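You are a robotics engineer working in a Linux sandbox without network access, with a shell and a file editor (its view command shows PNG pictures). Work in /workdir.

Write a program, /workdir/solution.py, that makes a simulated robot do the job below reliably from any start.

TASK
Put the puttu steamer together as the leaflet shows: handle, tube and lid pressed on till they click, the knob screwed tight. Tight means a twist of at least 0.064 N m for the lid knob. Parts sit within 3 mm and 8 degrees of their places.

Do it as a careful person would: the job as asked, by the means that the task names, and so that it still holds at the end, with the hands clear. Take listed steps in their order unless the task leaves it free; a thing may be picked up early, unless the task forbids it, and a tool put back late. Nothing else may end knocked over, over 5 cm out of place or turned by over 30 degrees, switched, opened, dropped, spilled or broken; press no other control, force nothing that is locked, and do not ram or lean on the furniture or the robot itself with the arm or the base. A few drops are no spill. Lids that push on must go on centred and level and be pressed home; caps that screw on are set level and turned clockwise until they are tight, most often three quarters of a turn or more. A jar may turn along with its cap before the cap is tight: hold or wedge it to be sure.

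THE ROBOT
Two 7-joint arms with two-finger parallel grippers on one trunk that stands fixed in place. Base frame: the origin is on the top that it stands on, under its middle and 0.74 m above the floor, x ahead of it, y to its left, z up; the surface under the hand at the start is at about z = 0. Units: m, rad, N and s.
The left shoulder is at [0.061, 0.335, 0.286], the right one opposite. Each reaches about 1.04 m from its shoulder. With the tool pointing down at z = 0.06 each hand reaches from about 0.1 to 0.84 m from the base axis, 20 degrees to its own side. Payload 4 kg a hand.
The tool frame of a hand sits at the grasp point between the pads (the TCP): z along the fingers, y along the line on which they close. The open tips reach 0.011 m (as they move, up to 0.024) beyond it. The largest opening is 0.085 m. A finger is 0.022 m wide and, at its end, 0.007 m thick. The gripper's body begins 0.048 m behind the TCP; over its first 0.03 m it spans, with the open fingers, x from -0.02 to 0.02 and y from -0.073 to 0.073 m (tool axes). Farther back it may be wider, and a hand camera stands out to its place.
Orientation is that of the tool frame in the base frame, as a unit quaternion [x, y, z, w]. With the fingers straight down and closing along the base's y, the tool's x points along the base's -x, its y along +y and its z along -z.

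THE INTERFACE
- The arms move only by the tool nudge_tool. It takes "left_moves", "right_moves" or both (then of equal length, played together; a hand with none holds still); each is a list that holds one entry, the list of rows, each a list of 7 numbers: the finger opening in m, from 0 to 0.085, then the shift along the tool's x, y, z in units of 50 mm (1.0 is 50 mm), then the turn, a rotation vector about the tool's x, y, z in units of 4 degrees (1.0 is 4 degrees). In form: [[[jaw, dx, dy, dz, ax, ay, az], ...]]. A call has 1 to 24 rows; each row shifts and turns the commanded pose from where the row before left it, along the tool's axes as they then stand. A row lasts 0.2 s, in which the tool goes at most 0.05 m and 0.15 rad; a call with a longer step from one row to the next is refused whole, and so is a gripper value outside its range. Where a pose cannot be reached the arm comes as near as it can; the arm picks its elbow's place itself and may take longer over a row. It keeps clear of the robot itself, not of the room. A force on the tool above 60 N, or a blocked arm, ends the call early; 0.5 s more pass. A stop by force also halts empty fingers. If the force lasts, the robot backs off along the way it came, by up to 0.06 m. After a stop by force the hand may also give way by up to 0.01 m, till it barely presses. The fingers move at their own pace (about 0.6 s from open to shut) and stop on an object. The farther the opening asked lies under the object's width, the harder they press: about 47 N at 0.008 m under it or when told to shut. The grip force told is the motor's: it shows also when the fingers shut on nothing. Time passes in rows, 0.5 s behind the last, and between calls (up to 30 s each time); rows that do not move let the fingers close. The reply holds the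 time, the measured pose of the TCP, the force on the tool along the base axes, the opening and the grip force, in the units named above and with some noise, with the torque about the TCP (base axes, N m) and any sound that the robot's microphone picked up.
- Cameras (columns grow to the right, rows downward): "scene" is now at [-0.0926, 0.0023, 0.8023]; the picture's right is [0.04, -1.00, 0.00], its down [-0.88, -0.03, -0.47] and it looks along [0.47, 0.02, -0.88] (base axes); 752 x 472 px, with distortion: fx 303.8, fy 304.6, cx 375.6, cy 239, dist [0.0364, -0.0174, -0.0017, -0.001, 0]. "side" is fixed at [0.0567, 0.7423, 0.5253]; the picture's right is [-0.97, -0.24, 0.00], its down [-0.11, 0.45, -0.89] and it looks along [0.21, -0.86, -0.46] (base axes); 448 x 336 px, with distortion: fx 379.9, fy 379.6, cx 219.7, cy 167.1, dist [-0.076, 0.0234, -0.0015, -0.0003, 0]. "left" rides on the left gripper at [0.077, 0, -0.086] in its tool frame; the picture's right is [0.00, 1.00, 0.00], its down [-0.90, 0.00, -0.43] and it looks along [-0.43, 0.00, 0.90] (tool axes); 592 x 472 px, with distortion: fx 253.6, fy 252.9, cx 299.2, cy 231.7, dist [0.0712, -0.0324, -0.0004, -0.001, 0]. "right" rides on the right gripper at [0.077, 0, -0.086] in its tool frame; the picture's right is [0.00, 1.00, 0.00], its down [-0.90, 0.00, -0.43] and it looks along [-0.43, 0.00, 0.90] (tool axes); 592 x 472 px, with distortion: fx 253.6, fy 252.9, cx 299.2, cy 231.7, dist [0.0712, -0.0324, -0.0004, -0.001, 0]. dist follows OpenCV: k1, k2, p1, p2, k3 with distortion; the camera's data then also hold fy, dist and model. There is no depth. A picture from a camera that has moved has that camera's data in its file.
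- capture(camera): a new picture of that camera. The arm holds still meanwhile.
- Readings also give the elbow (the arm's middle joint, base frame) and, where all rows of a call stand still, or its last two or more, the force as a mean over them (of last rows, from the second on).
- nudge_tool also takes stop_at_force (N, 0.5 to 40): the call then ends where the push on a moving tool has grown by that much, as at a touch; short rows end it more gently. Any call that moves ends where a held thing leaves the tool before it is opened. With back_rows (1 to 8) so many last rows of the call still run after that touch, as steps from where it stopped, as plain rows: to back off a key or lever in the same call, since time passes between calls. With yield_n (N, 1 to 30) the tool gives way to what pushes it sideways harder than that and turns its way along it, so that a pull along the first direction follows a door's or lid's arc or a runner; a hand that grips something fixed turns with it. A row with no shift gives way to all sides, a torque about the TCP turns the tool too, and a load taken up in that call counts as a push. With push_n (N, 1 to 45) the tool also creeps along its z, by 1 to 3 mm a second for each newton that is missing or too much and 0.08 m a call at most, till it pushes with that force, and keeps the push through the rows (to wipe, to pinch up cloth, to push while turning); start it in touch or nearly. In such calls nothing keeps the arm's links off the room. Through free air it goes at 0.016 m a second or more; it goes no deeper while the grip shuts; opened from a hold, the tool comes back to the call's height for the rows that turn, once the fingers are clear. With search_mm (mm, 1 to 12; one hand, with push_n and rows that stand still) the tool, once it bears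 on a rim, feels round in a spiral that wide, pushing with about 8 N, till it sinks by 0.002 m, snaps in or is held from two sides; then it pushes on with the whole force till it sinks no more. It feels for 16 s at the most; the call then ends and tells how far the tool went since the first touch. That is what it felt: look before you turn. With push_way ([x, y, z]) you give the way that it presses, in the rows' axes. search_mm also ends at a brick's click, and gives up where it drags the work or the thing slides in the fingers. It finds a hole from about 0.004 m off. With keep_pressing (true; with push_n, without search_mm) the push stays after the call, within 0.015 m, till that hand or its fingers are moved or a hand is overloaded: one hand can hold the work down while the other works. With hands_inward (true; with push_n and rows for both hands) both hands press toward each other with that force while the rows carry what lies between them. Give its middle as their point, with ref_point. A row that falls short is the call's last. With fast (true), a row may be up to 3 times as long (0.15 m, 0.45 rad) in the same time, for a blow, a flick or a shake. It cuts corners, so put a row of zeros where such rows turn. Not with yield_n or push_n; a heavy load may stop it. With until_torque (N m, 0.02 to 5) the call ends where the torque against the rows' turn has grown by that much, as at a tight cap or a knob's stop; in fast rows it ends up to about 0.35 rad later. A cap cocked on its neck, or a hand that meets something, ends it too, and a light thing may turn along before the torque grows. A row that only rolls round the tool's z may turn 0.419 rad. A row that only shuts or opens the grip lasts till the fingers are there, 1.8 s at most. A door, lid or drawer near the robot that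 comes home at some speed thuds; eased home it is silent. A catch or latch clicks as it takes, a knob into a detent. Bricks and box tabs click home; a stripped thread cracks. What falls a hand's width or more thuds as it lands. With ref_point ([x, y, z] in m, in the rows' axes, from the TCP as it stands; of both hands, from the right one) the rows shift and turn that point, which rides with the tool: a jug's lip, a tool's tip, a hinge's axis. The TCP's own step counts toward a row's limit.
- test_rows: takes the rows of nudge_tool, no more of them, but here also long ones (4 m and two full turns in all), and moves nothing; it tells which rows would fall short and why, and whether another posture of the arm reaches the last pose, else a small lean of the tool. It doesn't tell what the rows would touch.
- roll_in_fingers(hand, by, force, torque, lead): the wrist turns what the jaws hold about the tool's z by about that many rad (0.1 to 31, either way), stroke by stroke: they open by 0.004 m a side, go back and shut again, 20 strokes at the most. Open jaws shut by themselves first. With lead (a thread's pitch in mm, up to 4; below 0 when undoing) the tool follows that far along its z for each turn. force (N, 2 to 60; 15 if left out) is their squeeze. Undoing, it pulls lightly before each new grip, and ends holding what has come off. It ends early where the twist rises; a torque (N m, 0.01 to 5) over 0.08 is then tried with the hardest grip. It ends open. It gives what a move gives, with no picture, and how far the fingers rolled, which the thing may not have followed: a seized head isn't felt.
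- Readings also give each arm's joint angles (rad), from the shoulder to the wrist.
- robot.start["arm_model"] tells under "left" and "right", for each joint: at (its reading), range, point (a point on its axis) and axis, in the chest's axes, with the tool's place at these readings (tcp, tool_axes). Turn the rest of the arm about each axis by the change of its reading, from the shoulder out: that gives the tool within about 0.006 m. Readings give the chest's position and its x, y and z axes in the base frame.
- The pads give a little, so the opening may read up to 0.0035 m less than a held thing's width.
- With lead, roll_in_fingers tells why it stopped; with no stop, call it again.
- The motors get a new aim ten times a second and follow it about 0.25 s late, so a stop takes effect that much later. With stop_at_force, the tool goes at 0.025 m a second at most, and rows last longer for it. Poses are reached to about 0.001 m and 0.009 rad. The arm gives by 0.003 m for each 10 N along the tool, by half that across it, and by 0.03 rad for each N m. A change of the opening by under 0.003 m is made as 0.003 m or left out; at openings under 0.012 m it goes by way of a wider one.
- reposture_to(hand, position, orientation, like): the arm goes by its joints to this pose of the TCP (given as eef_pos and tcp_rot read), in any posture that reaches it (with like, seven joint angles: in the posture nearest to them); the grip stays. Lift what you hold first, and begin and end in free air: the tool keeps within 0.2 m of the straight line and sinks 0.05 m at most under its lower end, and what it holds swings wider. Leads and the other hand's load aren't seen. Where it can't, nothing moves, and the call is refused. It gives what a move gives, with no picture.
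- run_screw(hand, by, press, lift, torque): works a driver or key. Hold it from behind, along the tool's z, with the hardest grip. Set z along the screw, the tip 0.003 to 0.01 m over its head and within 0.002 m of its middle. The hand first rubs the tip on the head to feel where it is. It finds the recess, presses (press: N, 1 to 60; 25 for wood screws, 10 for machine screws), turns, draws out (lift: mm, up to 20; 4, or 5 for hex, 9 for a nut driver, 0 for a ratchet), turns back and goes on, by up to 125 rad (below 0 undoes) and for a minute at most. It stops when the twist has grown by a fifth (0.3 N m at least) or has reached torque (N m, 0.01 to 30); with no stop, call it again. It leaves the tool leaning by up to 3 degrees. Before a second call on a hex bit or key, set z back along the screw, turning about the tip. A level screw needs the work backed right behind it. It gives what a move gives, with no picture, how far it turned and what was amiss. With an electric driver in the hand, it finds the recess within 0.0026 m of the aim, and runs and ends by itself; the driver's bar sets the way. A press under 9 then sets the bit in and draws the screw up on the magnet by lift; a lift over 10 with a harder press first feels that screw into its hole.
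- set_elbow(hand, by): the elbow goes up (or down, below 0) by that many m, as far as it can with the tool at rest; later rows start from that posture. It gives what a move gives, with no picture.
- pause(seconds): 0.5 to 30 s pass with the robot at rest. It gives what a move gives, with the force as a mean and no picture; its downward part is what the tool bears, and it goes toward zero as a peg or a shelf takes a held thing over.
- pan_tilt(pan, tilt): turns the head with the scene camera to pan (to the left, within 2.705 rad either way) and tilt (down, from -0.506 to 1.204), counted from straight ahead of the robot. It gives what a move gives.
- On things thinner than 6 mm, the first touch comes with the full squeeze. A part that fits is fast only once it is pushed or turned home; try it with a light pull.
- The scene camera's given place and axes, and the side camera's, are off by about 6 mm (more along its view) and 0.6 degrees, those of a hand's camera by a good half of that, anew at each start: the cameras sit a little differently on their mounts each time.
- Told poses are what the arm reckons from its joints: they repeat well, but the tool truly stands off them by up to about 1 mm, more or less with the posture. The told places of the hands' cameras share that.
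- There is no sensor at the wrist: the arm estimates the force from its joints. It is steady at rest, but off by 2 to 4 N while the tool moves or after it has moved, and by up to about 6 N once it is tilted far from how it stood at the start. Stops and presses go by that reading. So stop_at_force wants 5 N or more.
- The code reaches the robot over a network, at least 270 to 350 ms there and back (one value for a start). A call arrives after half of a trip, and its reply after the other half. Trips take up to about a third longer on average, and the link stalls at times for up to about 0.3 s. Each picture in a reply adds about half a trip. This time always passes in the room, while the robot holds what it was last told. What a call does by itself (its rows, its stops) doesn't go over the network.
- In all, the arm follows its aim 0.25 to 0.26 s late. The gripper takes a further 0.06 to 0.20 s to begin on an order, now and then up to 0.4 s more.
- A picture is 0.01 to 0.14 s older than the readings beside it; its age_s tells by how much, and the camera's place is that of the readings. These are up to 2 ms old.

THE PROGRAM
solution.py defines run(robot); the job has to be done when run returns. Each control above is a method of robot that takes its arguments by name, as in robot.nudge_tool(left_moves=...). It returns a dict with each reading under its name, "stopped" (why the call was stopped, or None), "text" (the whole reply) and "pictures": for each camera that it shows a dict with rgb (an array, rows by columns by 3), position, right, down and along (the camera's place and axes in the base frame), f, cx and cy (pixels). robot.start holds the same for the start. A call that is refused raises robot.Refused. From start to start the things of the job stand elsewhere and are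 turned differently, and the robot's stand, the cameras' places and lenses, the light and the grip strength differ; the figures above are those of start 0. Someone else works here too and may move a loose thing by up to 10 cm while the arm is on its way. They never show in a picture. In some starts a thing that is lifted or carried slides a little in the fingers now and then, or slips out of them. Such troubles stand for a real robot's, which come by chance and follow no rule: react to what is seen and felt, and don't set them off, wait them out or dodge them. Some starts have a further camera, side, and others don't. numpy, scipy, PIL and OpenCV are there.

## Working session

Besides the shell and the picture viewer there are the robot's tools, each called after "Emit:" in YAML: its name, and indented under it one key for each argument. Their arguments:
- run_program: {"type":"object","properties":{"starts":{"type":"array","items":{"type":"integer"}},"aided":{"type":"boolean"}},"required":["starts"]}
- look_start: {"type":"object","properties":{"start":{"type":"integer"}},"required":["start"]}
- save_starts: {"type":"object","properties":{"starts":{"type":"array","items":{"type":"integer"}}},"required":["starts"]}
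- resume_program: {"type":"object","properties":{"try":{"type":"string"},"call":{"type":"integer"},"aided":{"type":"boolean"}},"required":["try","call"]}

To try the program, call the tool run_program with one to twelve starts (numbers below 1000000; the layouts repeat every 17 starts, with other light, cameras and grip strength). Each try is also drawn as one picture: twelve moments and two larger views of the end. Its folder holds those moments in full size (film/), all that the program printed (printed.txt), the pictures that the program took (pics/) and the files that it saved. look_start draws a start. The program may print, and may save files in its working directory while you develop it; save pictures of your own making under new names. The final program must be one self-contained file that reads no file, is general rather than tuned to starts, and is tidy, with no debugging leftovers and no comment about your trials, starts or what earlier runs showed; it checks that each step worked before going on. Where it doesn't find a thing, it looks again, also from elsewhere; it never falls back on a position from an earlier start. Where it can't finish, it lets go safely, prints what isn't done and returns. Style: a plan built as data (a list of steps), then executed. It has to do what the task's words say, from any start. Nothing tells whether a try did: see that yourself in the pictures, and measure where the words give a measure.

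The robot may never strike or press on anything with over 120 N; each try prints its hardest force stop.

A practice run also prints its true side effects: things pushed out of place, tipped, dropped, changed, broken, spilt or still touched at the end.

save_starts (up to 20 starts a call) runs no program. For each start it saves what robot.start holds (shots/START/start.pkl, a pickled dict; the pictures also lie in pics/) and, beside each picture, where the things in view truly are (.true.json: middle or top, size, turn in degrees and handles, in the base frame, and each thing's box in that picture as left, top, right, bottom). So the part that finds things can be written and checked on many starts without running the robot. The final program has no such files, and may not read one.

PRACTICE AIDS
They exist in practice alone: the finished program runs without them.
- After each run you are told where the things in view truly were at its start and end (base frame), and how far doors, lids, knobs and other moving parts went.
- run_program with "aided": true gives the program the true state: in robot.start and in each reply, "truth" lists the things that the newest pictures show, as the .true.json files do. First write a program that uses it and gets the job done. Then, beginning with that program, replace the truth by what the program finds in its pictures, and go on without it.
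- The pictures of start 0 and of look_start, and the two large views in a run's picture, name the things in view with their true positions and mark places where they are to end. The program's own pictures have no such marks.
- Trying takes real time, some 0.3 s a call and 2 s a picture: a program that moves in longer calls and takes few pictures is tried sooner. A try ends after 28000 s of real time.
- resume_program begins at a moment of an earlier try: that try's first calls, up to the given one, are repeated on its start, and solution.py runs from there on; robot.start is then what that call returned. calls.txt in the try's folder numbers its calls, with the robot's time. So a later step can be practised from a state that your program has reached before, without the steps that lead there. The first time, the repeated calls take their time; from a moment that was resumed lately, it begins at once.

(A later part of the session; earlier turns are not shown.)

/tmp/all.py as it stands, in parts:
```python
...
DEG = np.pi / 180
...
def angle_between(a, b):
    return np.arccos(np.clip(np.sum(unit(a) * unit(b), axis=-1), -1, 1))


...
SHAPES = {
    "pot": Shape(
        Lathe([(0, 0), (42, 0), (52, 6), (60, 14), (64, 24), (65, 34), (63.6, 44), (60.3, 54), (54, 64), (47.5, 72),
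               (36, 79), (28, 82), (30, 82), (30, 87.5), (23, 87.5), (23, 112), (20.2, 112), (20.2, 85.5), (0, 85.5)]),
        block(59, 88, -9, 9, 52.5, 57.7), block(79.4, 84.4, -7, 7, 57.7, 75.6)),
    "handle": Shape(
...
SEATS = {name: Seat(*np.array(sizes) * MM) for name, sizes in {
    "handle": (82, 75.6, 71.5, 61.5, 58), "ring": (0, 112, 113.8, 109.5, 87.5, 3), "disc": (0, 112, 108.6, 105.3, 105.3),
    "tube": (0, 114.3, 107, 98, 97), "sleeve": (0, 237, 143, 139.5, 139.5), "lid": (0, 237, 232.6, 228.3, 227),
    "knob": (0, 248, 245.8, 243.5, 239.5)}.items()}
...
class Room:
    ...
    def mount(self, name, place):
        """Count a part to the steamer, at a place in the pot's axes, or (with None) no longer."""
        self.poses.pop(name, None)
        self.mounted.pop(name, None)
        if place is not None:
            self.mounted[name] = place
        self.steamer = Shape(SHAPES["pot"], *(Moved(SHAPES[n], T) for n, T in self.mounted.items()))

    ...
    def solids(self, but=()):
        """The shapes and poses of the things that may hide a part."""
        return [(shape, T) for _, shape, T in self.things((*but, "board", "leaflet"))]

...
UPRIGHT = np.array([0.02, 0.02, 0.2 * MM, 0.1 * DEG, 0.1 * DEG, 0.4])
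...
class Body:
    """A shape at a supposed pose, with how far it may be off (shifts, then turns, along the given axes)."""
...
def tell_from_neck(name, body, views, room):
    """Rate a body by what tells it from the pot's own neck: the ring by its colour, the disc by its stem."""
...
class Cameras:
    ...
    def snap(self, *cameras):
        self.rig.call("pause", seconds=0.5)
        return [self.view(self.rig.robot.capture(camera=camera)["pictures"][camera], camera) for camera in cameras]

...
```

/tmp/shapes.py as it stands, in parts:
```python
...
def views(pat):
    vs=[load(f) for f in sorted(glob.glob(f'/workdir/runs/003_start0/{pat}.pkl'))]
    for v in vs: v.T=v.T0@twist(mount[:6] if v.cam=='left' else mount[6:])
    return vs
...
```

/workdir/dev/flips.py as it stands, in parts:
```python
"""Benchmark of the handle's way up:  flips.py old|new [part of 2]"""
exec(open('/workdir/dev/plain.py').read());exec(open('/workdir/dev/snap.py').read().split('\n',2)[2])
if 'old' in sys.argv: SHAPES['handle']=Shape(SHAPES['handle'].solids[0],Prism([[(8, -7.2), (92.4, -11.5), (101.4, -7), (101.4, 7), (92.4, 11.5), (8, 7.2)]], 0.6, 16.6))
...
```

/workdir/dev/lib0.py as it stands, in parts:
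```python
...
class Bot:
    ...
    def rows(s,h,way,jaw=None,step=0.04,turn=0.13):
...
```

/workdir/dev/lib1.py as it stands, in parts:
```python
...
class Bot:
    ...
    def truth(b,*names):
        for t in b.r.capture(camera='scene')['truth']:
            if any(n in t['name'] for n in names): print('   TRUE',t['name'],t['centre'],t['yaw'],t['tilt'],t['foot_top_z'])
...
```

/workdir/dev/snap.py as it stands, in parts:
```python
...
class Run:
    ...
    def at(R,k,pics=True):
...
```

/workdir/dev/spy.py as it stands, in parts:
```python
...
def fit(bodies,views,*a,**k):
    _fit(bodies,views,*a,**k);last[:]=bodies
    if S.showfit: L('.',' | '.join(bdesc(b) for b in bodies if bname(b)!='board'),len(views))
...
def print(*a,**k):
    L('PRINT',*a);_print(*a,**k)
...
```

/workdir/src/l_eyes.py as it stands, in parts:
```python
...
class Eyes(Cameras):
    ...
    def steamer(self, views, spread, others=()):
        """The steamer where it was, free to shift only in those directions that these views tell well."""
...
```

```bash
cd /workdir && cat src/i_fit.py src/j_search.py
```

```text
# ---------------------------------------------------------------- fitting shapes to the edges in pictures

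LOOSE = np.array([0.02] * 3 + [0.4] * 3)
UPRIGHT = np.array([0.02, 0.02, 0.2 * MM, 0.1 * DEG, 0.1 * DEG, 0.4])
SLIDING = np.array([0.02, 0.02, 0.02, 0.1 * DEG, 0.1 * DEG, 0.4])
UNMOVED = np.array([2 * MM, 2 * MM, 0.2 * MM, 0.1 * DEG, 0.1 * DEG, 0.2 * DEG])
GRIPPED = np.array([4 * MM, 0.3 * MM, 4 * MM, 0.2 * DEG, 8 * DEG, 0.3 * DEG])
SHAKE = np.array([0.4 * MM] * 3 + [0.1 * DEG] * 3)
MOUNTING = np.array([4 * MM] * 3 + [0.6 * DEG] * 3)

Edges = namedtuple("Edges", "points ways spacing")
Trace = namedtuple("Trace", "points slopes misses clarity")


class Body:
    """A shape at a supposed pose, with how far it may be off (shifts, then turns, along the given axes)."""

    def __init__(self, shape, T, spread=LOOSE, axes=np.eye(3)):
        self.shape, self.T, self.spread, self.axes = shape, T, spread, axes
        self.moved = np.zeros(6)
        self.evidence, self.support, self.weakest, self.likeness, self.lead = 0.0, 0.0, 0.0, 1.0, np.inf

    centre = property(lambda self: apply(self.T, self.shape.centre))
    likely = property(lambda self: self.support > 0.22 and self.likeness > 0.25)
    steady = property(lambda self: self.likely and self.weakest > 0.17)
    plain = property(lambda self: self.support > 0.3 and self.weakest > 0.18 and self.likeness > 0.25)
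    sure = property(lambda self: self.plain and self.support > 0.4)

    def shift(self, step):
        middle = pose(self.centre, self.axes)
        self.T = middle @ twist(step) @ inverse(middle) @ self.T
        self.moved = self.moved + step

    def edges(self, view, others):
        """The edges that this view should show, in the shape's own axes."""
        eye = apply(inverse(self.T), view.eye)
        pixel = length(eye - self.shape.centre) / view.focal[0]
        pitch = MM * 1.5 ** np.ceil(np.log(max(2.5 * pixel, self.shape.radius / 40) / MM) / np.log(1.5))
        points, ways, normals = self.shape.edges(eye, pitch)
        keep = np.flatnonzero(~self.shape.hides(points + 0.5 * MM * normals, eye))
        keep = keep[view.shows(apply(self.T, points[keep]))]
        for shape, T in others:
            back = inverse(T)
            keep = keep[~shape.hides(apply(back @ self.T, points[keep] + 0.7 * MM * normals[keep]), apply(back, view.eye))]
        return Edges(points[keep], ways[keep], pitch / pixel)


def trace(view, camera, T, edges, reach):
    """Pair each edge point with an edge of the picture within reach (pixels), measured across it."""
    points, ways = apply(T, edges.points), edges.ways @ T[:3, :3].T
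    pixels = view.project(points, camera)
    along = view.project(points + 0.1 * MM * ways, camera) - pixels
    across = unit(along[:, ::-1] * (-1, 1))
    slopes = np.column_stack([np.sum((view.project(points + 0.1 * MM * axis, camera) - pixels) * across, 1)
                              for axis in np.eye(3)]) / (0.1 * MM)
    steps = np.arange(-reach - 1, reach + 1.1, 0.5)
    line = pixels[:, None] + across[:, None] * steps[:, None]
    colours = sum(view.sample(view.image, line + k * unit(along)[:, None], cv2.INTER_CUBIC, cv2.BORDER_REPLICATE)
                  for k in (-1, 0, 1)) / 3
    change = length(colours[:, 2:] - colours[:, :-2]) / view.contrast
    before, here, after = change[:, :-2], change[:, 1:-1], change[:, 2:]
    peaks = (here >= before) & (here > after) & (here > 0.25)
    merit = peaks * np.sqrt(np.minimum(here, 3)) * np.exp(-2 * (steps[2:-2] / reach) ** 2)
    best = np.arange(len(points)), merit.argmax(1)
    a, b, c = before[best], here[best], after[best]
    misses = steps[2:-2][best[1]] + 0.25 * (a - c) / np.minimum(a - 2 * b + c, -1e-6)
    seen_side_on = np.minimum(length(along) / (0.1 * MM) / np.maximum(length(slopes), 1e-6), 1)
    return Trace(points, slopes, misses * peaks[best], np.minimum(b, 1) * peaks[best] * seen_side_on)


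def leverage(t, centre, axes):
    """How far the traced points cross their edges for shifts along these axes and turns about the centre."""
    return np.c_[t.slopes @ axes, np.cross(t.points - centre, t.slopes) @ axes]


def fit(bodies, views, others=(), reaches=(6, 5, 4, 3, 2, 2), calibrate=False):
    """Move the bodies (and, to calibrate, the cameras' mounts) till their edges lie on the pictures' edges."""
    cameras = sorted({view.camera for view in views}) if calibrate else []
    first_shake, first_mount = len(bodies), len(bodies) + len(views)
    spread = np.array([body.spread for body in bodies] + [SHAKE] * len(views) + [MOUNTING] * len(cameras))
    shakes, pairs = np.zeros((len(views), 6)), list(itertools.product(range(len(bodies)), range(len(views))))
    for turn_number, reach in enumerate(reaches):
        if turn_number % 3 == 0:
            edges = {(i, j): bodies[i].edges(views[j], [*others, *((b.shape, b.T) for b in bodies if b is not bodies[i])])
                     for i, j in pairs}
            edges = {pair: found for pair, found in edges.items() if len(found.points)}
        if not edges:
            return
        traces, rows = [], []
        for (i, j), found in edges.items():
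            camera = views[j].pose @ twist(shakes[j])
            traces.append(t := trace(views[j], camera, bodies[i].T, found, reach))
            rows.append(J := np.zeros((len(t.points), len(spread), 6)))
            J[:, i] = leverage(t, bodies[i].centre, bodies[i].axes)
            J[:, first_shake + j] = -leverage(t, camera[:3, 3], camera[:3, :3])
            if calibrate:
                J[:, first_mount + cameras.index(views[j].camera)] = J[:, first_shake + j]
        J = np.vstack(rows).reshape(-1, spread.size) * spread.ravel()
        misses, clarity = (np.concatenate([getattr(t, name) for t in traces]) for name in ("misses", "clarity"))
        mounts = [untwist(views[0].mounts[camera]) for camera in cameras]
        so_far = (np.vstack([*(body.moved for body in bodies), *shakes, *mounts]) / spread).ravel()
        step = np.zeros(spread.size)
        for width in np.geomspace(reach, max(reach / 4, 0.5), 5):
            weights = clarity / (1 + ((misses - J @ step) / width) ** 2) ** 2
            stiffness = (J.T * weights) @ J + np.eye(spread.size)
            step = np.linalg.solve(stiffness, J.T @ (weights * misses) - so_far)
        hits = clarity * np.exp(-((misses - J @ step) / 0.7) ** 2)
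        step = step.reshape(-1, 6) * spread
        for body, d in zip(bodies, step):
            body.shift(d)
        shakes += step[first_shake:first_mount]
        for camera, d in zip(cameras, step[first_mount:]):
            views[0].mounts[camera] = views[0].mounts[camera] @ twist(d)
    hits = dict(zip(edges, np.split(hits, np.cumsum([len(t.points) for t in traces]))))
    for i, body in enumerate(bodies):
        mine = [(hits[i, j], edges[i, j].spacing) for j in range(len(views)) if (i, j) in edges]
        body.support = sum(h.sum() for h, _ in mine) / max(sum(len(h) for h, _ in mine), 20)
        body.weakest = min((h.mean() for h, _ in mine if len(h) > 25), default=body.support)
        body.evidence = sum((h - 0.3).sum() * spacing for h, spacing in mine)


def strongest(bodies):
    return max(bodies, key=lambda body: body.evidence)


def best_fit(bodies, views, others=()):
    """Of several guesses at one thing, the one that ends up fitting best."""
    for body in bodies:
        fit([body], views, others)
    return strongest(bodies)


def polished(body, views, others=(), patience=8):
    """A fitted body, refitted from nudged poses for as long as that helps."""
    nudge = np.minimum(body.spread, 2.5 * MM * np.repeat([1, 1.5 / body.shape.radius], 3))
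    dice, idle = np.random.default_rng(0), 0
    while idle < patience:
        trial = copy.copy(body)
        trial.shift(dice.normal(0, nudge))
        fit([trial], views, others)
        idle = 0 if trial.evidence > body.evidence + 3 + 0.02 * abs(body.evidence) else idle + 1
        body = strongest([body, trial])
    return body


# ---------------------------------------------------------------- finding things in pictures

def measure_table(room, view):
    """Set the table's bounds from where its green ends in the scene camera's picture."""
    xs, ys = np.arange(0, 1.0, 5 * MM), np.arange(-1.1, 1.1, 5 * MM)
    grid = np.stack([*np.meshgrid(xs, ys, indexing="ij"), np.zeros((len(xs), len(ys)))], -1)
    green = np.uint8(view.sample(view.finishes["table"] * view.unmasked, view.project(grid)) > 0.5)
    _, labels, sizes, _ = cv2.connectedComponentsWithStats(cv2.morphologyEx(green, cv2.MORPH_OPEN, np.ones((5, 5))))
    green = (labels > 0) & (sizes[labels, cv2.CC_STAT_AREA] > 400)
    if green.sum() < 8000:
        raise Trouble("the table does not show")
    room.back = xs[green.sum(1) > 25].max() - 0.01
    room.right, room.left = ys[green.sum(0) > 12][[0, -1]] + (0.01, -0.01)


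def rivals(name, other):
    """Whether two things can look alike in colour."""
    return any({FINISHES[name], FINISHES[other]} <= alike for alike in ({"steel", "black"}, {"orange", "brown"}))


def likeness(body, finish, views, others):
    """How much what shows of a body has the colour of this finish."""
    points, values = apply(body.T, body.shape.skin(2 * MM)), []
    for view in views:
        seen = points[view.shows(points)]
        for shape, T in [(body.shape, body.T), *others]:
            seen = seen[~shape.hides(apply(inverse(T), seen + MM * unit(view.eye - seen)), apply(inverse(T), view.eye))]
        if len(seen):
            values.extend(view.sample(view.finishes[finish], view.project(seen)[None])[0])
    return np.mean(values) if values else 0.0


def tell_from_neck(name, body, views, room):
    """Rate a body by what tells it from the pot's own neck: the ring by its colour, the disc by its stem."""
    if name == "ring":
        body.likeness = likeness(body, FINISHES[name], views, room.solids(but=(name,)))
    if name == "disc":
        fit([stem := Body(STEM, body.T, UNMOVED / 10)], views, room.solids(but=(name, "pot")), (2,))
        body.likeness = stem.support


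class Window:
    """A square of one view around a place, facing the camera, to be compared with a shape's silhouettes."""

    CELLS = 15

    def __init__(self, view, layer, centre, radius, reach):
        self.eye, self.cell = view.eye, radius / self.CELLS
        self.axes, self.depth = frame(centre - self.eye, view.pose[:3, 0]), length(centre - self.eye)
        self.inner = int(self.CELLS / np.sqrt(max(1 - (radius / self.depth) ** 2, 0.3))) + 4
        self.slide = int(1.2 * reach / self.cell) + 3
        steps = (np.arange(4 * (self.inner + self.slide) + 2) / 2 - 0.25 - self.inner - self.slide) * self.cell
        plane = centre + np.stack(np.meshgrid(steps, steps), -1) @ self.axes[:, :2].T
        fine = view.sample(layer, view.project(plane))
        self.vote, self.say = cv2.split(cv2.resize(fine, None, fx=0.5, fy=0.5, interpolation=cv2.INTER_AREA))
        self.weight = min(1, radius * view.focal[0] / self.depth / 20)

    def cells(self, points):
        p = (points - self.eye) @ self.axes
        return p[..., :2] * (self.depth / self.cell) / np.maximum(p[..., 2:], 0.01)

    def compare(self, skin, centre, places):
        """The vote for the shape with this skin if moved from the centre to each place, and how much of it shows."""
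        side = 2 * self.inner + 1
        dots = np.clip(np.round(self.cells(skin + centre) - self.cells(centre) + self.inner), 0, side - 1).astype(int)
        inside = np.zeros((side, side), np.float32)
        inside[dots[:, 1], dots[:, 0]] = 1
        inside = cv2.morphologyEx(inside, cv2.MORPH_CLOSE, np.ones((3, 3)))
        halo = cv2.dilate(inside, cv2.getStructuringElement(cv2.MORPH_ELLIPSE, (7, 7))) - inside
        inside, halo = inside / inside.sum(), 0.8 * halo / max(halo.sum(), 1)
        maps = np.dstack([cv2.matchTemplate(self.vote, inside - halo, cv2.TM_CCORR),
                          cv2.matchTemplate(self.say, inside, cv2.TM_CCORR)])
        return self.weight * View.sample(maps, self.cells(places) + self.slide)


class Search:
    """The search for one thing in some views: by its colour, then by its silhouette, then by its edges."""

    def __init__(self, room, name, views, shunned=()):
        self.room, self.name, self.views, self.shape = room, name, views, room.shape(name)
        self.shunned = np.reshape(shunned, (-1, 3))
        self.known = room.things(but=(name, "board") if name != "board" else ())
        self.others, self.spread = room.solids(but=(name,)), UPRIGHT if name in STANDING else LOOSE
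        self.layers = [self.clues(view) for view in views]

    def clues(self, view):
        """Two layers: where the view shows the thing's colour, and where it can tell."""
        usable = view.unmasked * view.within(*(self.room.bounds + [(0.1, 0.02), (-0.02, -0.02)]))
        for other, shape, T in self.known:
            if other in STANDING or self.name == "board" or rivals(self.name, other):
                usable = usable * (1 - view.cover(shape, T))
        parts = [self.name, *(self.room.mounted if self.name == "pot" else ())]
        return np.dstack([usable * np.max([view.finishes[FINISHES[part]] for part in parts], 0), usable])

    def vacant(self, places):
        """Which places neither other things nor earlier misses rule out."""
        free = (length(places[..., None, :2] - self.shunned[:, :2]) > 0.035).all(-1)
        for _, shape, T in () if self.name == "board" else self.known:
            free &= shape.distance(apply(inverse(T), places)) > 9 * MM
        return free

    def spots(self, height, count=5):
        """The places at this height over the table where most of the thing's colour shows."""
        cell, size = 4 * MM, self.shape.radius
        axes = [np.arange(low, high, cell) for low, high in self.room.bounds.T]
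        grid = np.stack(np.meshgrid(*axes, [height], indexing="ij"), -1)[:, :, 0]
        vote, say = np.moveaxis(sum(view.sample(layer, view.project(grid))
                                    for view, layer in zip(self.views, self.layers)), -1, 0)
        share = cv2.GaussianBlur(vote / (say + 0.5), (0, 0), 0.5 * size / cell)
        found = []
        while len(found) < count and share.max() > 0.03:
            found.append(grid[np.unravel_index(share.argmax(), share.shape)])
            share[length(grid - found[-1]) < max(1.5 * size, 0.04)] = 0
        return found

    def mirrors(self, T):
        return self.name == "tube" and abs(T[2, 2]) > 0.9

    def poses(self, centre, reach, aloft=False):
        """(Score, pose) for each way of lying at its best place near the centre, the best first."""
        shape = self.shape
        windows = [Window(view, layer, centre, shape.radius, reach) for view, layer in zip(self.views, self.layers)]
        windows = [window for window in windows if window.say.mean() > 0.05]
        steps = np.arange(-reach, reach + 1e-6, max(shape.radius / Window.CELLS / 1.5, reach / 20))
        lifts = steps[::3] if aloft else (0,) if self.name in STANDING else (0, 5 * MM, 10 * MM)
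        offsets = np.stack(np.meshgrid(steps, steps, lifts, indexing="ij"), -1).reshape(len(steps), -1, 3)
        vacant = aloft or self.vacant(centre + offsets)
        points, found = shape.skin(round(shape.radius / 11, 4)) - shape.centre, []
        for R in WAYS_TO_LIE[self.name] if windows else ():
            skin = points @ R.T
            rest = centre if aloft else np.r_[centre[:2], -skin[:, 2].min()]
            if self.mirrors(R):
                skin = MOUTH - shape.centre
            vote, say = np.moveaxis(sum(window.compare(skin, rest, rest + offsets) for window in windows), -1, 0)
            score = vacant * vote / (say + 0.3 * max(window.weight for window in windows))
            best = np.unravel_index(score.argmax(), score.shape)
            found.append((score[best], pose(rest + offsets[best] - R @ shape.centre, R)))
        return sorted(found, key=lambda pair: -pair[0])

    def guesses(self, place, aloft, many):
        """Bodies fitted from the unlike poses whose silhouettes suit a place best."""
        count, apart = ((36, 5) if self.name == "pot" else (10, 12)) if many else (3, 30)
        options, chosen = self.poses(place, 0.25 * self.shape.radius, aloft), []
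        for score, T in options:
            if len(chosen) < count and score > max(0.12, options[0][0] - 0.2) and all(
                    swerve(self.name, T, other) > apart * DEG for _, other in chosen):
                chosen.append((score, T))
        return [self.fitted(T, score) for score, T in chosen]

    def fitted(self, T, likeness):
        """A body fitted from this pose, at first without tilting it."""
        body = Body(self.shape, T, np.minimum(self.spread, SLIDING))
        fit([body], self.views, self.others, (7, 5, 4))
        body.spread, body.likeness = self.spread, 0.4 if self.mirrors(T) else likeness
        fit([body], self.views, self.others, (4, 3, 2, 2))
        return body

    def refined(self, bodies):
        """The best of these bodies and of its turned-over twins after polishing, with its lead over unlike ones."""
        bodies = sorted(bodies, key=lambda body: -body.evidence)[:3]
        bodies = [polished(body, self.views, self.others, 3) for body in bodies]
        best, middle = polished(strongest(bodies), self.views, self.others, 24), pose(self.shape.points.mean(0))
        for roll in (90, 180, 270) if self.name == "handle" else () if self.name in ("pot", *EITHER_WAY) else (180,):
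            twin = self.fitted(best.T @ middle @ turn(X, roll * DEG) @ inverse(middle), best.likeness)
            bodies.append(polished(twin, self.views, self.others))
        best = strongest([best, *bodies])
        best.lead = min((best.evidence - body.evidence for body in bodies
                         if swerve(self.name, body.T, best.T) > 25 * DEG), default=np.inf)
        return best

    def floats(self, body):
        """Whether a body hangs in the air with nothing near that could bear it."""
        points = apply(body.T, self.shape.points)
        return points[:, 2].min() > 0.025 and all(shape.distance(apply(inverse(T), points)).min() > 0.01
                                                  for shape, T in self.others)

    def find(self, near=None, reach=0.03, aloft=False):
        """The thing as it roughly fits the views, near a place or anywhere on the table; None if it does not show."""
        reach, bodies = max(reach, 0.6 * self.shape.radius), []
        heights = [min(self.shape.centre[2], 0.05) + 8 * MM] + [MOUTH[0, 2]] * (self.name == "tube")
        for places in map(self.spots, heights) if near is None else [[near]]:
            rough = [found[0] for place in places if (found := self.poses(place, reach, aloft))]
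            rough.sort(key=lambda pair: -pair[0])
            bodies += [strongest(guesses) for score, T in rough[:3] if score > rough[0][0] - 0.15
                       and (guesses := self.guesses(apply(T, self.shape.centre), aloft, False))]
        if near is not None and self.name in self.room.poses and (known := self.fitted(self.room.poses[self.name], 1)).sure:
            bodies = [strongest([known, *bodies])]
        return max(bodies, key=lambda body: body.support + body.likeness, default=None)

    def measure(self, near=None, aloft=False):
        """As find, but with the care that close views deserve."""
        if body := self.find(near, 0.04, aloft):
            body = self.refined([body, *self.guesses(body.centre, aloft, True)])
            if aloft:
                tell_from_neck(self.name, body, self.views, self.room)
            if self.floats(body):
                body.likeness = 0
        return body
```

```bash
cd /workdir && cat src/n_job.py src/o_plan.py
```

```text
# ---------------------------------------------------------------- the job's steps

class Job:
    """The steps of putting the steamer together; each checks its own result and raises Trouble otherwise."""

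    FORCES = (12, 20, 28, 36, 45)
    PROBES = ((0, 0), (1.2, 0), (-1.2, 0), (0, 1.2), (0, -1.2), (2.4, 0), (-2.4, 0))
    MIDDLE = np.array([0.28, 0, 0])
    STROKE, THREAD = 2.35, 8 * np.pi
    # Both are far over the 0.064 N m asked for, since the wrist's reading wanders by more than that.
    FIRM_TWIST, LEAST_TWIST = 0.35, 0.2

    def __init__(self, robot):
        self.room = Room()
        self.rig = Rig(robot, self.room)
        self.eyes = Eyes(self.rig)
        self.hands = Hands(self.rig, self.eyes)
        self.first_views = [self.eyes.view(robot.start["pictures"][hand], hand) for hand in HANDS]
        self.restless, self.calibrated = set(), False
        self.sounds = {}

    holder = property(lambda self: next((arm for arm in self.rig.arms if arm.load), None))
    hold = property(lambda self: "stack" if self.clicked("tube") else "shaft" if self.clicked("handle") else "neck")

    def clicked(self, name):
        """Whether a part was heard to click home, and not to pop off since."""
        heard = re.findall("snap|click|pop", " ".join(self.sounds.get(name, ())))
        return bool(heard) and heard[-1] != "pop"

    def survey(self):
        """Measure the table and find the large things on it."""
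        self.rig.call("pan_tilt", pan=0.0, tilt=1.1)
        views = self.eyes.snap("scene") + self.first_views if self.first_views else self.eyes.glance()
        self.first_views = []
        measure_table(self.room, views[0])
        self.eyes.update(views, ("leaflet", "pot", "tube"))
        self.eyes.find_boards(views)
        if not {"leaflet", "pot"} <= set(self.room.poses):
            raise Trouble("the pot or the leaflet does not show")
        self.restless = {name for name in self.room.poses if name in ROUND and self.eyes.stirs(name, views[0])}

    def calibrate(self):
        if "pot" not in self.room.poses:
            self.survey()
        views = self.eyes.calibrate()
        self.calibrated = True
        measure_table(self.room, views[0])
        self.eyes.find_boards(views)
        self.eyes.update(views, [name for name in THINGS if name != "pot"])

    def secure(self, name):
        """Stand a part up on the bare table if it rocks or rolls where it lies."""
        if not self.holder:
            if name not in self.restless:
                return
            self.eyes.spot(name, self.eyes.look(self.room.centre(name), 0.22, (10, 25), name=name))
        target = self.hands.free_spot(name, self.holder.side if self.holder else np.sign(self.room.centre(name)[1]))
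        self.hands.set_down(self.holder or self.hands.fetch(name, target, []), target)
        self.restless.remove(name)

    def roomy_turn(self):
        """The least turn of the pot after which its handle will crowd neither the robot nor the other things."""
        room, angles = self.room, np.arange(-180, 180, 5) * DEG
        taken = np.vstack([self.rig.fixed, *(room.dots(name) for name in room.poses if name not in ("pot", "handle"))])
        taken = taken[taken[:, 2] < 0.2] * (1, 1, 0, 1)
        handles = room.poses["pot"] @ np.array([turn(Z, angle) for angle in angles])
        handles = carried(handles, beads((0.085, 0, 0, 0.012), (0.175, 0, 0, 0.012), 5))
        cramped = 0.045 - apart(handles, taken).min(1)
        behind = 0.17 - handles[:, -1, 0]
        return angles[np.argmin(np.maximum(cramped, 0) / 0.01 + np.maximum(behind, 0) / 0.04 + abs(angles))]

    def make_room(self):
        """Turn the pot on the spot, if its handle would otherwise be in the way."""
        for _ in range(5):
            angle, pot = np.clip(self.roomy_turn(), -50 * DEG, 50 * DEG), self.room.poses["pot"]
            if abs(angle) < 12 * DEG or not self.move_steamer("neck", pot @ turn(Z, angle) @ inverse(pot)):
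                return

    def move_steamer(self, hold, onward):
        """Slide the steamer on the table by this motion; tells whether a hand could."""
        if option := self.hold_on(hold, self.rig.arms, onward):
            with self.holding(option):
                option.arm.move(onward @ option.arm.aimed)
                self.room.poses["pot"] = onward @ self.room.poses["pot"]
            self.eyes.locate("pot")
        return bool(option)

    def slide_steamer(self, way=np.zeros(3)):
        """Slide the steamer a little this way and toward the middle, into nothing else; tells whether a hand could."""
        room, shifts = self.room, 0.06 * heading(np.arange(24) * 15 * DEG)
        ways = carried(pose(np.linspace(0, shifts, 4).reshape(-1, 3)), room.dots("pot")[::5])
        clear = np.minimum(room.clearance(ways, ("pot",), -1), apart(ways, self.rig.fixed)).min(1).reshape(4, -1)
        gain = shifts @ (way + 3 * (self.MIDDLE - room.poses["pot"][:3, 3]))
        roomy = (clear.min(0) > np.minimum(clear[0], 0.015) - MM) & (gain > 0.009)
        order = [k for k in np.argsort(-gain - clear[-1]) if roomy[k]]
        return any(self.move_steamer(self.hold, pose(shifts[k])) for k in order[:6])

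    def clear_around(self, name):
        """Move what crowds a part most: slide the steamer away, or set another part aside."""
        room = self.room
        gaps = {other: shape.distance(apply(inverse(T), room.dots(name)[:, :3])).min() - 0.03 * (other == "pot")
                for other, shape, T in room.things(but=(name, "board", "leaflet"))}
        for other in sorted((other for other in gaps if gaps[other] < 0.08), key=gaps.get):
            if other != "pot":
                with contextlib.suppress(Crowded):
                    views = self.eyes.locate(other)
                    self.hands.put_aside(self.hands.fetch(other, self.hands.free_spot(other, 0), views))
                    return
            elif self.slide_steamer(unit(room.poses["pot"][:3, 3] - room.centre(name))):
                return

    def pick_up(self, name, target, views):
        """Fetch a part; the pot is held if the handle has to come off its tab, where it would jam."""
        on_tab = name == "handle" and length((self.room.poses[name] - self.room.seat(name, 0))[:2, 3]) < 0.015
        try:
            with self.holding(on_tab and self.hold_on("neck", self.rig.arms)):
                return self.hands.fetch(name, target, views)
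        except Crowded:
            self.clear_around(name)
            raise

    def put_on(self, name):
        """Fetch a part and slide it onto its seat."""
        room, seat = self.room, SEATS[name]
        if self.holder and self.holder.load.name != name:
            self.hands.put_aside(self.holder)
        views = [] if self.holder or name in room.mounted else self.eyes.locate(name)
        if name in room.mounted:
            return
        target = Target(room.seat(name, seat.loose + 3 * MM) @ spins(name), seat.entry - seat.loose + 0.04)
        option = self.hands.bring(self.holder or self.pick_up(name, target, views), target)
        arm = option.arm
        arm.claim = arm.sweep(arm.q, option.stages, np.vstack([arm.bulk(), hand_balls(option.grasp.opening)]))
        self.eyes.watch_seat(arm)
        if name in CLICKING:
            self.rig.sounds = self.sounds[name] = []
        try:
            self.slide_on(arm)
        except Trouble:  # a part that has gone on is let go, since it might lift the steamer with it
            if not arm.load or arm.held[2, 3] > seat.entry - 3 * MM:
                raise
        room.mount(name, inverse(room.poses["pot"]) @ arm.held)
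        arm.release(option.grasp.opening)
        arm.withdraw()
        if not self.eyes.inspect(name, self.eyes.snap(*HANDS)):
            raise Trouble(f"the {name} did not stay on")

    def over_seat(self, arm, height):
        """The tool's pose that holds its part upright on the line of its seat, at this height."""
        T = self.room.seat(arm.load.name, height)
        if arm.load.name in ROUND:
            T[:3, :3] = swing(arm.held[:3, 2], Z) @ arm.held[:3, :3]
        return T @ inverse(arm.load.place)

    def engage(self, arm, aside=(0, 0), searching=False):
        """Aim the held part at its seat, or so many mm aside, and lower it a little way on; else lift it and tell."""
        name, seat = arm.load.name, SEATS[arm.load.name]
        engaged = max(seat.entry - 5 * MM, seat.loose)
        passed = (seat.entry + engaged) / 2 + seat.give
        aside = self.room.poses["pot"][:3, :2] @ aside * MM
        if gap(arm.tool, self.over_seat(arm, seat.entry))[1] > 15 * DEG:
            raise Trouble(f"the {name} has turned in the fingers")
        arm.move(self.over_seat(arm, seat.entry + 6 * MM), 0.01)
        self.eyes.gauge(arm, self.eyes.snap(*HANDS))
        arm.place(shifted(self.over_seat(arm, seat.entry + 3 * MM), aside))
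        arm.feel(shifted(self.over_seat(arm, engaged), aside), force=5)
        if searching and arm.held[2, 3] > passed:
            arm.push(9, search_mm=3)
            arm.ease()
        with contextlib.suppress(Trouble):
            self.eyes.gauge(arm, self.eyes.snap(*HANDS))
        x, y, z = (inverse(self.room.seat(name, 0)) @ arm.held)[:3, 3]
        if np.hypot(x, y) < (2 if name == "ring" else 6) * MM and z < passed:
            return True
        arm.move(shifted(arm.aimed, 0.014 * Z))
        if name == "ring" and apply(arm.grasp.tool, fingertip(arm.width) * Z)[2] < 0:
            raise Misheld("the fingertips stand out under the ring")
        return False

    def find_way_on(self, arm):
        """Engage the held part; if it keeps meeting the rim, feel for the way. Tells whether it went on."""
        if arm.load.name == "handle":  # a search would tip the pot
            return any(self.engage(arm, aside) for aside in self.PROBES)
        if any(self.engage(arm) for _ in range(2)):
            return True
        with self.holding(self.hold_on(self.hold, [arm.other])):
            return any(self.engage(arm, searching=True) for _ in range(2))

    def slide_on(self, arm):
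        """Lower the held part onto its seat; the tube and the lid are pressed on in the same grip."""
        name, seat = arm.load.name, SEATS[arm.load.name]
        if not self.find_way_on(arm):
            raise Trouble(f"the {name} does not go on")
        if arm.held[2, 3] > seat.loose + 8 * MM:
            arm.feel(shifted(arm.aimed, (seat.loose + 3 * MM - arm.held[2, 3]) * Z), 0.003, 8)
        if seat.entry - 5 * MM > seat.loose:
            arm.feel(shifted(arm.aimed, (seat.loose - arm.held[2, 3] - (name != "handle") * 3 * MM) * Z))
        if name in ("tube", "lid"):
            self.push_till_click(arm, name)

    def push_till_click(self, arm, name, way=0.04):
        """Press down ever harder till the part clicks or the fingers have slid down by this way."""
        lowest = arm.tool[2, 3] - way
        for force in self.FORCES:
            if self.clicked(name) or arm.tool[2, 3] < lowest:
                return
            arm.push(force)
        if not self.clicked(name) and arm.tool[2, 3] > lowest:  # a little harder than a push can be asked for
            arm.move(shifted(arm.aimed, -2 * MM * Z), 0.5 * MM, still=3)

    def press_home(self, name):
        """Press a part down: the ring till it lies on its ledge, the others till they click."""
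        self.put_on(name)
        if self.clicked(name) and self.is_home(name):
            return
        if name in CLICKING:
            self.rig.sounds = self.sounds.setdefault(name, [])
        if name in ("tube", "lid") and not self.clicked(name):
            self.lift_and_press(name)
        if not self.clicked(name):
            self.press_on_top(name)
        if name in CLICKING and not self.clicked(name):
            if name == "handle":  # it also fits its tab upside down, so it is to be measured and set on anew
                self.room.loosen(name)
            raise Trouble(f"the {name} has not clicked")
        self.check_home(name)

    def lift_and_press(self, name):
        """Grip a part from above, lift it a little and press it on afresh."""
        grasp = next(grasp for grasp in grasps(name) if grasp.tool[2, 2] < -0.99)
        with self.working(name, grasp) as arm:
            self.hands.close_on(arm, grasp, self.from_above(arm, name, grasp, self.height(name)) @ inverse(grasp.tool))
            arm.move(shifted(arm.aimed, 5 * MM * Z))
            self.push_till_click(arm, name)

    def press_on_top(self, name):
        """Press a part down with the fingertips."""
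        opening, top = PRESSES[name]
        grasp = Grasp(0, pose((top + fingertip(opening)) * Z, frame(-Z, X)), opening, opening)
        with self.working(name, grasp, "neck" if name == "handle" else None) as arm:
            tool = self.from_above(arm, name, grasp, self.height(name))
            arm.place(shifted(tool, 0.012 * Z))
            if name == "ring":
                arm.feel(self.from_above(arm, name, grasp, SEATS[name].home - 0.012), 0.002, 28)
            else:
                arm.feel(shifted(tool, -0.006 * Z))
                self.push_till_click(arm, name, way=7 * MM)

    def from_above(self, arm, name, grasp, height):
        """The pose of an upright grasp on a part at this height on its seat, with the hand turned as it now is."""
        return pose(self.room.seat(name, height)[:3, 3] + grasp.tool[:3, 3], frame(-Z, arm.tool[:3, 0]))

    def height(self, name):
        return self.room.mounted[name][2, 3]

    def is_home(self, name):
        return self.height(name) < SEATS[name].home + MM

    def check_home(self, name):
        if not (self.eyes.inspect(name) and self.is_home(name)):
            raise Trouble(f"the {name} is not home")

    def screw_tight(self, name):
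        """Turn the knob down its stud till it stalls, pressing so that the lid stays on; the other hand holds the tube."""
        self.put_on(name)
        self.press_home("lid")
        grasp, total, stalls = grasps(name)[0], 0, 0
        with self.working(name, grasp, "stack") as arm:
            arm.centre_wrist()
            tool = self.from_above(arm, name, grasp, SEATS[name].home) @ turn(Z, -self.STROKE / 2)
            self.hands.close_on(arm, grasp, tool @ inverse(grasp.tool))
            while stalls < 3 and total < 1.6 * self.THREAD and self.clicked("lid"):
                if total:
                    arm.release(grasp.opening)
                    arm.place(tool)
                    arm.grip(0)
                limit = self.FIRM_TWIST if total < self.THREAD + 2 else self.LEAST_TWIST
                stopped = arm.move(arm.aimed @ turn(Z, self.STROKE), push_n=8, until_torque=limit)
                angle = gap(tool, arm.tool)[1]
                total, stalls = total + angle, stalls + 1 if stopped and angle < 0.3 else 0
        self.check_home(name)
        if stalls < 3 or not self.clicked("lid"):
            raise Trouble(f"the {name} is not tight")

    @contextlib.contextmanager
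    def working(self, name, grasp, hold=None):
        """Bring a hand over a part of the steamer, which the other hand may hold meanwhile."""
        work, steady = self.share_out(name, grasp, hold)
        with self.holding(steady, pressing=hold == "neck"):
            work.arm.grip(grasp.opening)
            self.hands.go([work])
            try:
                work.arm.move(work.stages[1])
                self.eyes.confirm("pot", self.eyes.snap(work.arm.hand))
                yield work.arm
            finally:
                work.arm.release(min(grasp.opening + 0.01, WIDEST))
                work.arm.withdraw()

    def share_out(self, name, grasp, hold):
        """The best option for the working hand and, if the steamer is to be held, one that suits it for the other."""
        tools = self.room.seat(name, self.height(name) + 3 * MM) @ SPINS @ grasp.tool
        pairs, opened, gripped = [], hand_balls(grasp.opening), ("pot",) if grasp.width < grasp.opening else ()
        for arm in self.rig.arms:
            for work in arm.options(grasp, tools, pose(0.05 * Z), gripped)[:12:3]:
                arm.claim = arm.sweep(work.q, work.stages, opened)
                if name == "knob":
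                    arm.claim = np.vstack([arm.claim, *carried(tools[::2], opened)])
                steady = hold and self.hold_on(hold, [arm.other])
                arm.claim = None
                if steady or not hold:
                    pairs.append((work.cost + (steady.cost if hold else 0), work, steady))
        if not pairs:
            raise NoWay("the hands cannot get at the steamer")
        return min(pairs, key=lambda pair: pair[0])[1:]

    def hold_on(self, hold, arms, onward=np.eye(4)):
        """The best option for one of these arms to hold the steamer and make a motion with it, or None."""
        for way in grasps(hold):
            tools = self.room.poses["pot"] @ spins(hold) @ way.tool
            if best := cheapest([option for arm in arms for option in arm.options(way, tools, onward, ("pot",))]):
                return best
        return None

    @contextlib.contextmanager
    def holding(self, option, pressing=False):
        """Hold the steamer meanwhile by this option, if any, and press it onto the table if asked."""
        if not option:
            yield
            return
        arm, grasp = option.arm, option.grasp._replace(tool=inverse(self.room.poses["pot"]) @ option.stages[2])
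        arm.grip(grasp.opening)
        self.hands.go([option])
        arm.claim = arm.sweep(arm.q, option.stages, hand_balls(grasp.opening))
        try:
            arm.move(option.stages[1])
            self.eyes.confirm("pot", self.eyes.snap(arm.hand))
            self.hands.close_on(arm, grasp, self.room.poses["pot"])
            if pressing:
                arm.push(40, keep_pressing=True)
            yield
        finally:
            arm.release(grasp.opening)
            arm.withdraw()

    def recover(self, troubles):
        """Get the hands into free air and see where the steamer stands; if troubles last, begin with empty hands."""
        for arm in self.rig.arms:
            arm.withdraw()
        stuck = sum(isinstance(trouble, NoWay) for trouble in troubles[-2:]) == 2
        if stuck or isinstance(troubles[-1], Misheld) or len(troubles) % 3 == 0:
            self.clear_hands()
        if self.calibrated:
            self.eyes.locate("pot")
            if stuck:
                self.slide_steamer()
            if not (self.holder or self.room.mounted):
                self.make_room()
        elif self.restless and not self.holder:
            self.survey()

    def clear_hands(self):
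        for arm in self.rig.arms:
            arm.withdraw()
        if arm := self.holder:
            self.hands.put_aside(arm)
        for arm in self.rig.arms:
            arm.park()


# ---------------------------------------------------------------- the plan

Step = namedtuple("Step", "text action arguments", defaults=((),))

PLAN = [
    Step("survey the table", Job.survey),
    Step("keep the tube from rolling away", Job.secure, ("tube",)),
    Step("calibrate the cameras", Job.calibrate),
    Step("make room for the handle", Job.make_room),
    Step("set the handle on its tab", Job.put_on, ("handle",)),
    Step("press the handle on till it clicks", Job.press_home, ("handle",)),
    Step("set the gasket on the neck", Job.put_on, ("ring",)),
    Step("push the gasket down onto its ledge", Job.press_home, ("ring",)),
    Step("lay the steam disc on the neck", Job.put_on, ("disc",)),
    Step("set the tube over the neck", Job.put_on, ("tube",)),
    Step("press the tube on till it clicks", Job.press_home, ("tube",)),
    Step("slide the sleeve onto the tube", Job.put_on, ("sleeve",)),
    Step("see that the tube is still home", Job.press_home, ("tube",)),
    Step("set the lid on the tube", Job.put_on, ("lid",)),
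    Step("press the lid on till it clicks", Job.press_home, ("lid",)),
    Step("set the knob on its stud", Job.put_on, ("knob",)),
    Step("screw the knob tight", Job.screw_tight, ("knob",)),
    Step("take the hands clear", Job.clear_hands),
]
ATTEMPTS = 8


def carry_out(job, step):
    """Try a step till its own checks pass; tells whether they did."""
    troubles = []
    while len(troubles) < ATTEMPTS:
        try:
            if troubles:
                job.recover(troubles)
            step.action(job, *step.arguments)
            return True
        except (Trouble, job.rig.robot.Refused) as trouble:
            print(f"{step.text}: {trouble}")
            troubles.append(trouble)
    return False


def run(robot):
    job = Job(robot)
    for number, step in enumerate(PLAN):
        if not carry_out(job, step):
            carry_out(job, PLAN[-1])
            print("Not done:", "; ".join(step.text for step in PLAN[number:-1] or PLAN[-1:]))
            return
    print("The steamer is put together.")
```

```bash
cd /workdir && cat dev/data.py | head -30; cat dev/spy.py | head -90; ls runs/*/spy.pkl | sed 's/runs.//;s/_start.*//' | sort | uniq -c | tail -12
```

```text
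import sys,glob,pickle,json,time,types
src=''.join(open(f).read() for f in sorted(glob.glob('/workdir/src/*.py')))
open('/tmp/all.py','w').write(src);exec(compile(src,'/tmp/all.py','exec'))
sys.path.insert(0,'/workdir/dev');from sheet import sheet,label
np.set_printoptions(precision=2,suppress=True,linewidth=200)
KEY={'pot':'puttu pot','handle':'pot handle','ring':'gasket ring','disc':'steam disc','tube':'puttu tube','sleeve':'wooden grip sleeve','lid':'tube lid','knob':'lid knob','leaflet':'puttu steamer leaflet'}
class Data:
    def __init__(d,folder,pat='[0-9]*.pkl'):
        d.n=int(folder.split('start')[-1]);d.start=pickle.load(open(f'/workdir/shots/{d.n%17}/start.pkl','rb'))
        d.room=Room();d.rig=Rig(types.SimpleNamespace(start=d.start),d.room);d.eyes=Eyes(d.rig);d.views=[]
        for f in sorted(glob.glob(f'{folder}/{pat}')):
            r=pickle.load(open(f,'rb'));d.rig.readings.update(r['state']);
            (c,p),=r['pictures'].items();v=d.eyes.view(p,c);v.rgb=p['rgb'];v.tag=r.get('tag');v.name=f"{d.n}/{f.split('/')[-1][:-4]}";v.state=r['state']
            v.truth={k:t for t in r.get('truth',[]) for k,n in KEY.items() if n==t['name']};v.boards=[t for t in r.get('truth',[]) if 'board' in t['name']]
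            v.tool=None if c=='scene' else d.rig.arms[HANDS.index(c)].tool
            d.views.append(v)
    def tagged(d,*tags): return [v for v in d.views if v.tag in tags]
def draw(v,bodies,size=220,others=(),centre=None,half=None,gamma=0.8):
    pts=[]
    for b in bodies:
        e=b.edges(v,others)
        if len(e.points): pts.append(v.project(apply(b.T,e.points)))
    uv=np.vstack(pts) if pts else np.array([[299.,232]])
    c=(uv.min(0)+uv.max(0))/2 if centre is None else centre;h=max(np.ptp(uv,axis=0))/2+10 if half is None else half;k=size/2/h
    im=cv2.warpAffine(v.rgb,np.array([[k,0,size/2-k*c[0]],[0,k,size/2-k*c[1]]]),(size,size),flags=cv2.INTER_CUBIC);im=(255*(im/255)**gamma).astype(np.uint8)
    for p,col in zip(pts,[(0,255,0),(255,0,255),(0,255,255)]*5):
        for u in p: cv2.circle(im,tuple(np.round(((u-c)*k+size/2)*16).astype(int)),10,col,-1,cv2.LINE_AA,4)
    return label(im,v.name)
def pot_truth(t):
    yaw=t['yaw']*DEG;return pose(np.array(t['centre'])*(1,1,0)-0.0115*heading(yaw))@turn(Z,yaw)


# ==== practice logging only ====
import pickle, time, traceback
KEY={'pot':'puttu pot','handle':'pot handle','ring':'gasket ring','disc':'steam disc','tube':'puttu tube','sleeve':'wooden grip sleeve','lid':'tube lid','knob':'lid knob','leaflet':'puttu steamer leaflet'}
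np.set_printoptions(precision=1,suppress=True,linewidth=200)
class S:
    n=0;t=0;truth={};views=[];snaps=[];depth=0;job=None;log=open('log.txt','w');replies=[];stop=None
def L(*a):
    S.log.write(f'{S.n:3d} {S.t:4.0f} '+' '*S.depth+' '.join(str(x) for x in a)+'\n');S.log.flush()
class Proxy:
    def __init__(p,r):
        p.r=r;p.Refused=r.Refused;p.start=r.start;p.note(r.start)
    def note(p,r):
        for t in r.get('truth') or []:
            for k,n in KEY.items():
                if n==t['name']: S.truth[k]=dict(t,at=S.n)
        S.t=r.get('time_s',S.t)
    def __getattr__(p,name):
        def f(**k):
            S.n+=1
            try: r=getattr(p.r,name)(**k)
            except p.Refused as e: L('REFUSED',name,str(e)[:200]);raise
            p.note(r);S.replies.append((S.n,name,k,{a:b for a,b in r.items() if a not in('pictures','truth')}))
            extra={a:b for a,b in r.items() if not a.startswith(('left_','right_','chest','head','text','truth','pictures','time_s')) and b and 'joints allow' not in a and 'so far' not in a}
            opts={a:b for a,b in k.items() if a in('stop_at_force','push_n','search_mm','by')}
            if extra or opts:
                h=k.get('hand') or ('left' if 'left_moves' in k else 'right')
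                L(' >',name,h,opts,f"z {r[h+'_eef_pos'][2]*1e3:.1f} F",np.array(r[h+'_ft_force']),f"w {r[h+'_gripper_width']*1e3:.1f}",str(extra)[:420]) if h+'_eef_pos' in r else L(name,extra)
            return r
        return f
def err(name,T):
    t=S.truth.get(name)
    if not t: return ''
    if name=='pot':
        yaw=t['yaw']*DEG;c=np.array(t['centre'])-0.0115*heading(yaw)
        return f"e{(T[:2,3]-c[:2])*1e3} yaw{wrap(np.arctan2(T[1,0],T[0,0])-yaw)/DEG:+.1f}"+('' if t['at']>=S.n-1 else '(old)')
    return f"e{(apply(T,SHAPES[name].centre)-t['centre'])*1e3} tilt {angle_between(T[:3,2],Z)/DEG:.1f}/{t['tilt']:.1f}"+('' if t['at']>=S.n-1 else '(old)')
def bname(b): return next((k for k,s in SHAPES.items() if s is b.shape),'pot')
def bdesc(b):
    if b is None: return 'None'
    n=bname(b);return f"{n} s{b.support:.2f} w{b.weakest:.2f} l{b.likeness:.2f} ev{b.evidence:.0f} lead{min(b.lead,999):.0f} @{b.centre*1e3} "+(err(n,b.T) if n in KEY and n!='leaflet' else '')
_view=Cameras.view
def view(self,picture,camera):
    v=_view(self,picture,camera);v.index=len(S.views)
    S.views.append(dict(n=S.n,camera=camera,told=v.told,balls=np.float32(v.balls),picture={k:x for k,x in picture.items() if k!='rgb'},truth=dict(S.truth)));return v
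Cameras.view=view
def pack(a):
    if isinstance(a,View): return ('view',a.index)
    if isinstance(a,Arm): return ('arm',a.hand)
    if isinstance(a,(list,tuple)) and a and isinstance(a[0],View): return ('views',[v.index for v in a])
    return tuple(a) if isinstance(a,tuple) else a
def state():
    j=S.job;r=j.room
    return dict(n=S.n,poses=dict(r.poses),mounted=dict(r.mounted),boards=list(r.boards),table=(r.back,r.right,r.left),mounts=dict(j.eyes.mounts),truth=dict(S.truth),
        readings={k:v for k,v in j.rig.readings.items() if k not in('pictures','truth')},loads=[a.load and (a.load.name,a.load.place,tuple(a.load.grasp)) for a in j.rig.arms])
def wrapm(cls,name,after=None,snap=False,show=True):
    f=getattr(cls,name)
    def g(self,*a,**k):
        if snap: S.snaps.append(dict(state(),what=name,args=[pack(x) for x in a],kw=k,extra=(self.name,pack(self.views),self.shunned) if cls is Search else None))
        tag=f'#{len(S.snaps)-1}' if snap else ''
        if show: L(name,tag,*[x for x in a if isinstance(x,str)],*[x.hand for x in a if isinstance(x,Arm)],f'cpu{time.process_time():.0f}')
        S.depth+=1
        try: r=f(self,*a,**k)
        except Trouble as e:
            if not getattr(e,'told',0): L('!! TROUBLE',e);e.told=1
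            raise
        finally: S.depth-=1
        if after: after(self,r,tag,*a,**k)
        return r
    setattr(cls,name,g)
_fit=fit;last=[]
def fit(bodies,views,*a,**k):
    _fit(bodies,views,*a,**k);last[:]=bodies
    if S.showfit: L('.',' | '.join(bdesc(b) for b in bodies if bname(b)!='board'),len(views))
S.showfit=False
def loud(cls,name):
    f=getattr(cls,name)
    def g(*a,**k):
        old,S.showfit=S.showfit,True
        try: return f(*a,**k)
        finally: S.showfit=old
    setattr(cls,name,g)
def quiet(f):
    def g(*a,**k):
        old,S.showfit=S.showfit,False
        try: return f(*a,**k)
        finally: S.showfit=old
    return g
best_fit=quiet(best_fit)
      2 031
      8 032
      8 033
      8 034
      1 035
      1 036
      8 037
      1 038
      2 039
      4 040
      5 042
     12 043
```

```bash
cd /workdir && export OMP_NUM_THREADS=1 OPENBLAS_NUM_THREADS=1 && cat > dev/exam.py <<'EOF'
exec(open('/workdir/dev/snap.py').read())
out=[]
for f in sorted(sum((glob.glob(f'runs/{b}_*') for b in sys.argv[2:]),[])):
    try: R=Run(f.split('/')[-1])
    except Exception as e: continue
    for k,s in enumerate(R.snaps):
        if s['what']!='examine': continue
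        try: j,s,(name,views)=R.at(k)
        except Exception as e: print(f,k,repr(e)[:60]);continue
        room,seat=j.room,SEATS[name];room.mount(name,None);others=room.solids(but=('pot',));rows=[]
        for height in (None, *np.linspace(seat.home, seat.entry, min(5, 2 + int((seat.entry - seat.home) / 0.007)))):
            part = [] if height is None else [Body(SHAPES[name], room.seat(name, height))]
            b=[j.eyes.steamer(views, UPRIGHT, [(SHAPES[name], room.seat(name, seat.home))]), *part]
            fit(b,views,others)
            if part:
                p=part[0];tell_from_neck(name,p,views,room)
                rows.append((b[0].evidence,p.evidence,p.support,p.weakest,p.likeness,p.centre*1e3,angle_between(p.T[:3,2],Z)/DEG))
            else: rows.append((b[0].evidence,0,0,0,0,None,0))
        t=views[-1].truth.get(name)
        out.append((f,k,name,rows,t and (np.array(t['centre'])*1e3,t['tilt'],t['at'],R.views[0]['n'],s['n'])))
pickle.dump(out,open(sys.argv[1],'wb'))
EOF
(timeout 550 python dev/exam.py /tmp/ex1.pkl 043 042 > /tmp/ex1.log 2>&1 &) ; timeout 550 python dev/exam.py /tmp/ex2.pkl 037 040 039 034 033 > /tmp/ex2.log 2>&1; sleep 20; tail -3 /tmp/ex1.log /tmp/ex2.log; ls -la /tmp/ex?.pkl
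```

```text
-rw-r--r-- 1 agent agent 99836 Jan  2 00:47 /tmp/ex1.pkl
-rw-r--r-- 1 agent agent 93428 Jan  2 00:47 /tmp/ex2.pkltail: option used in invalid context -- 3
```

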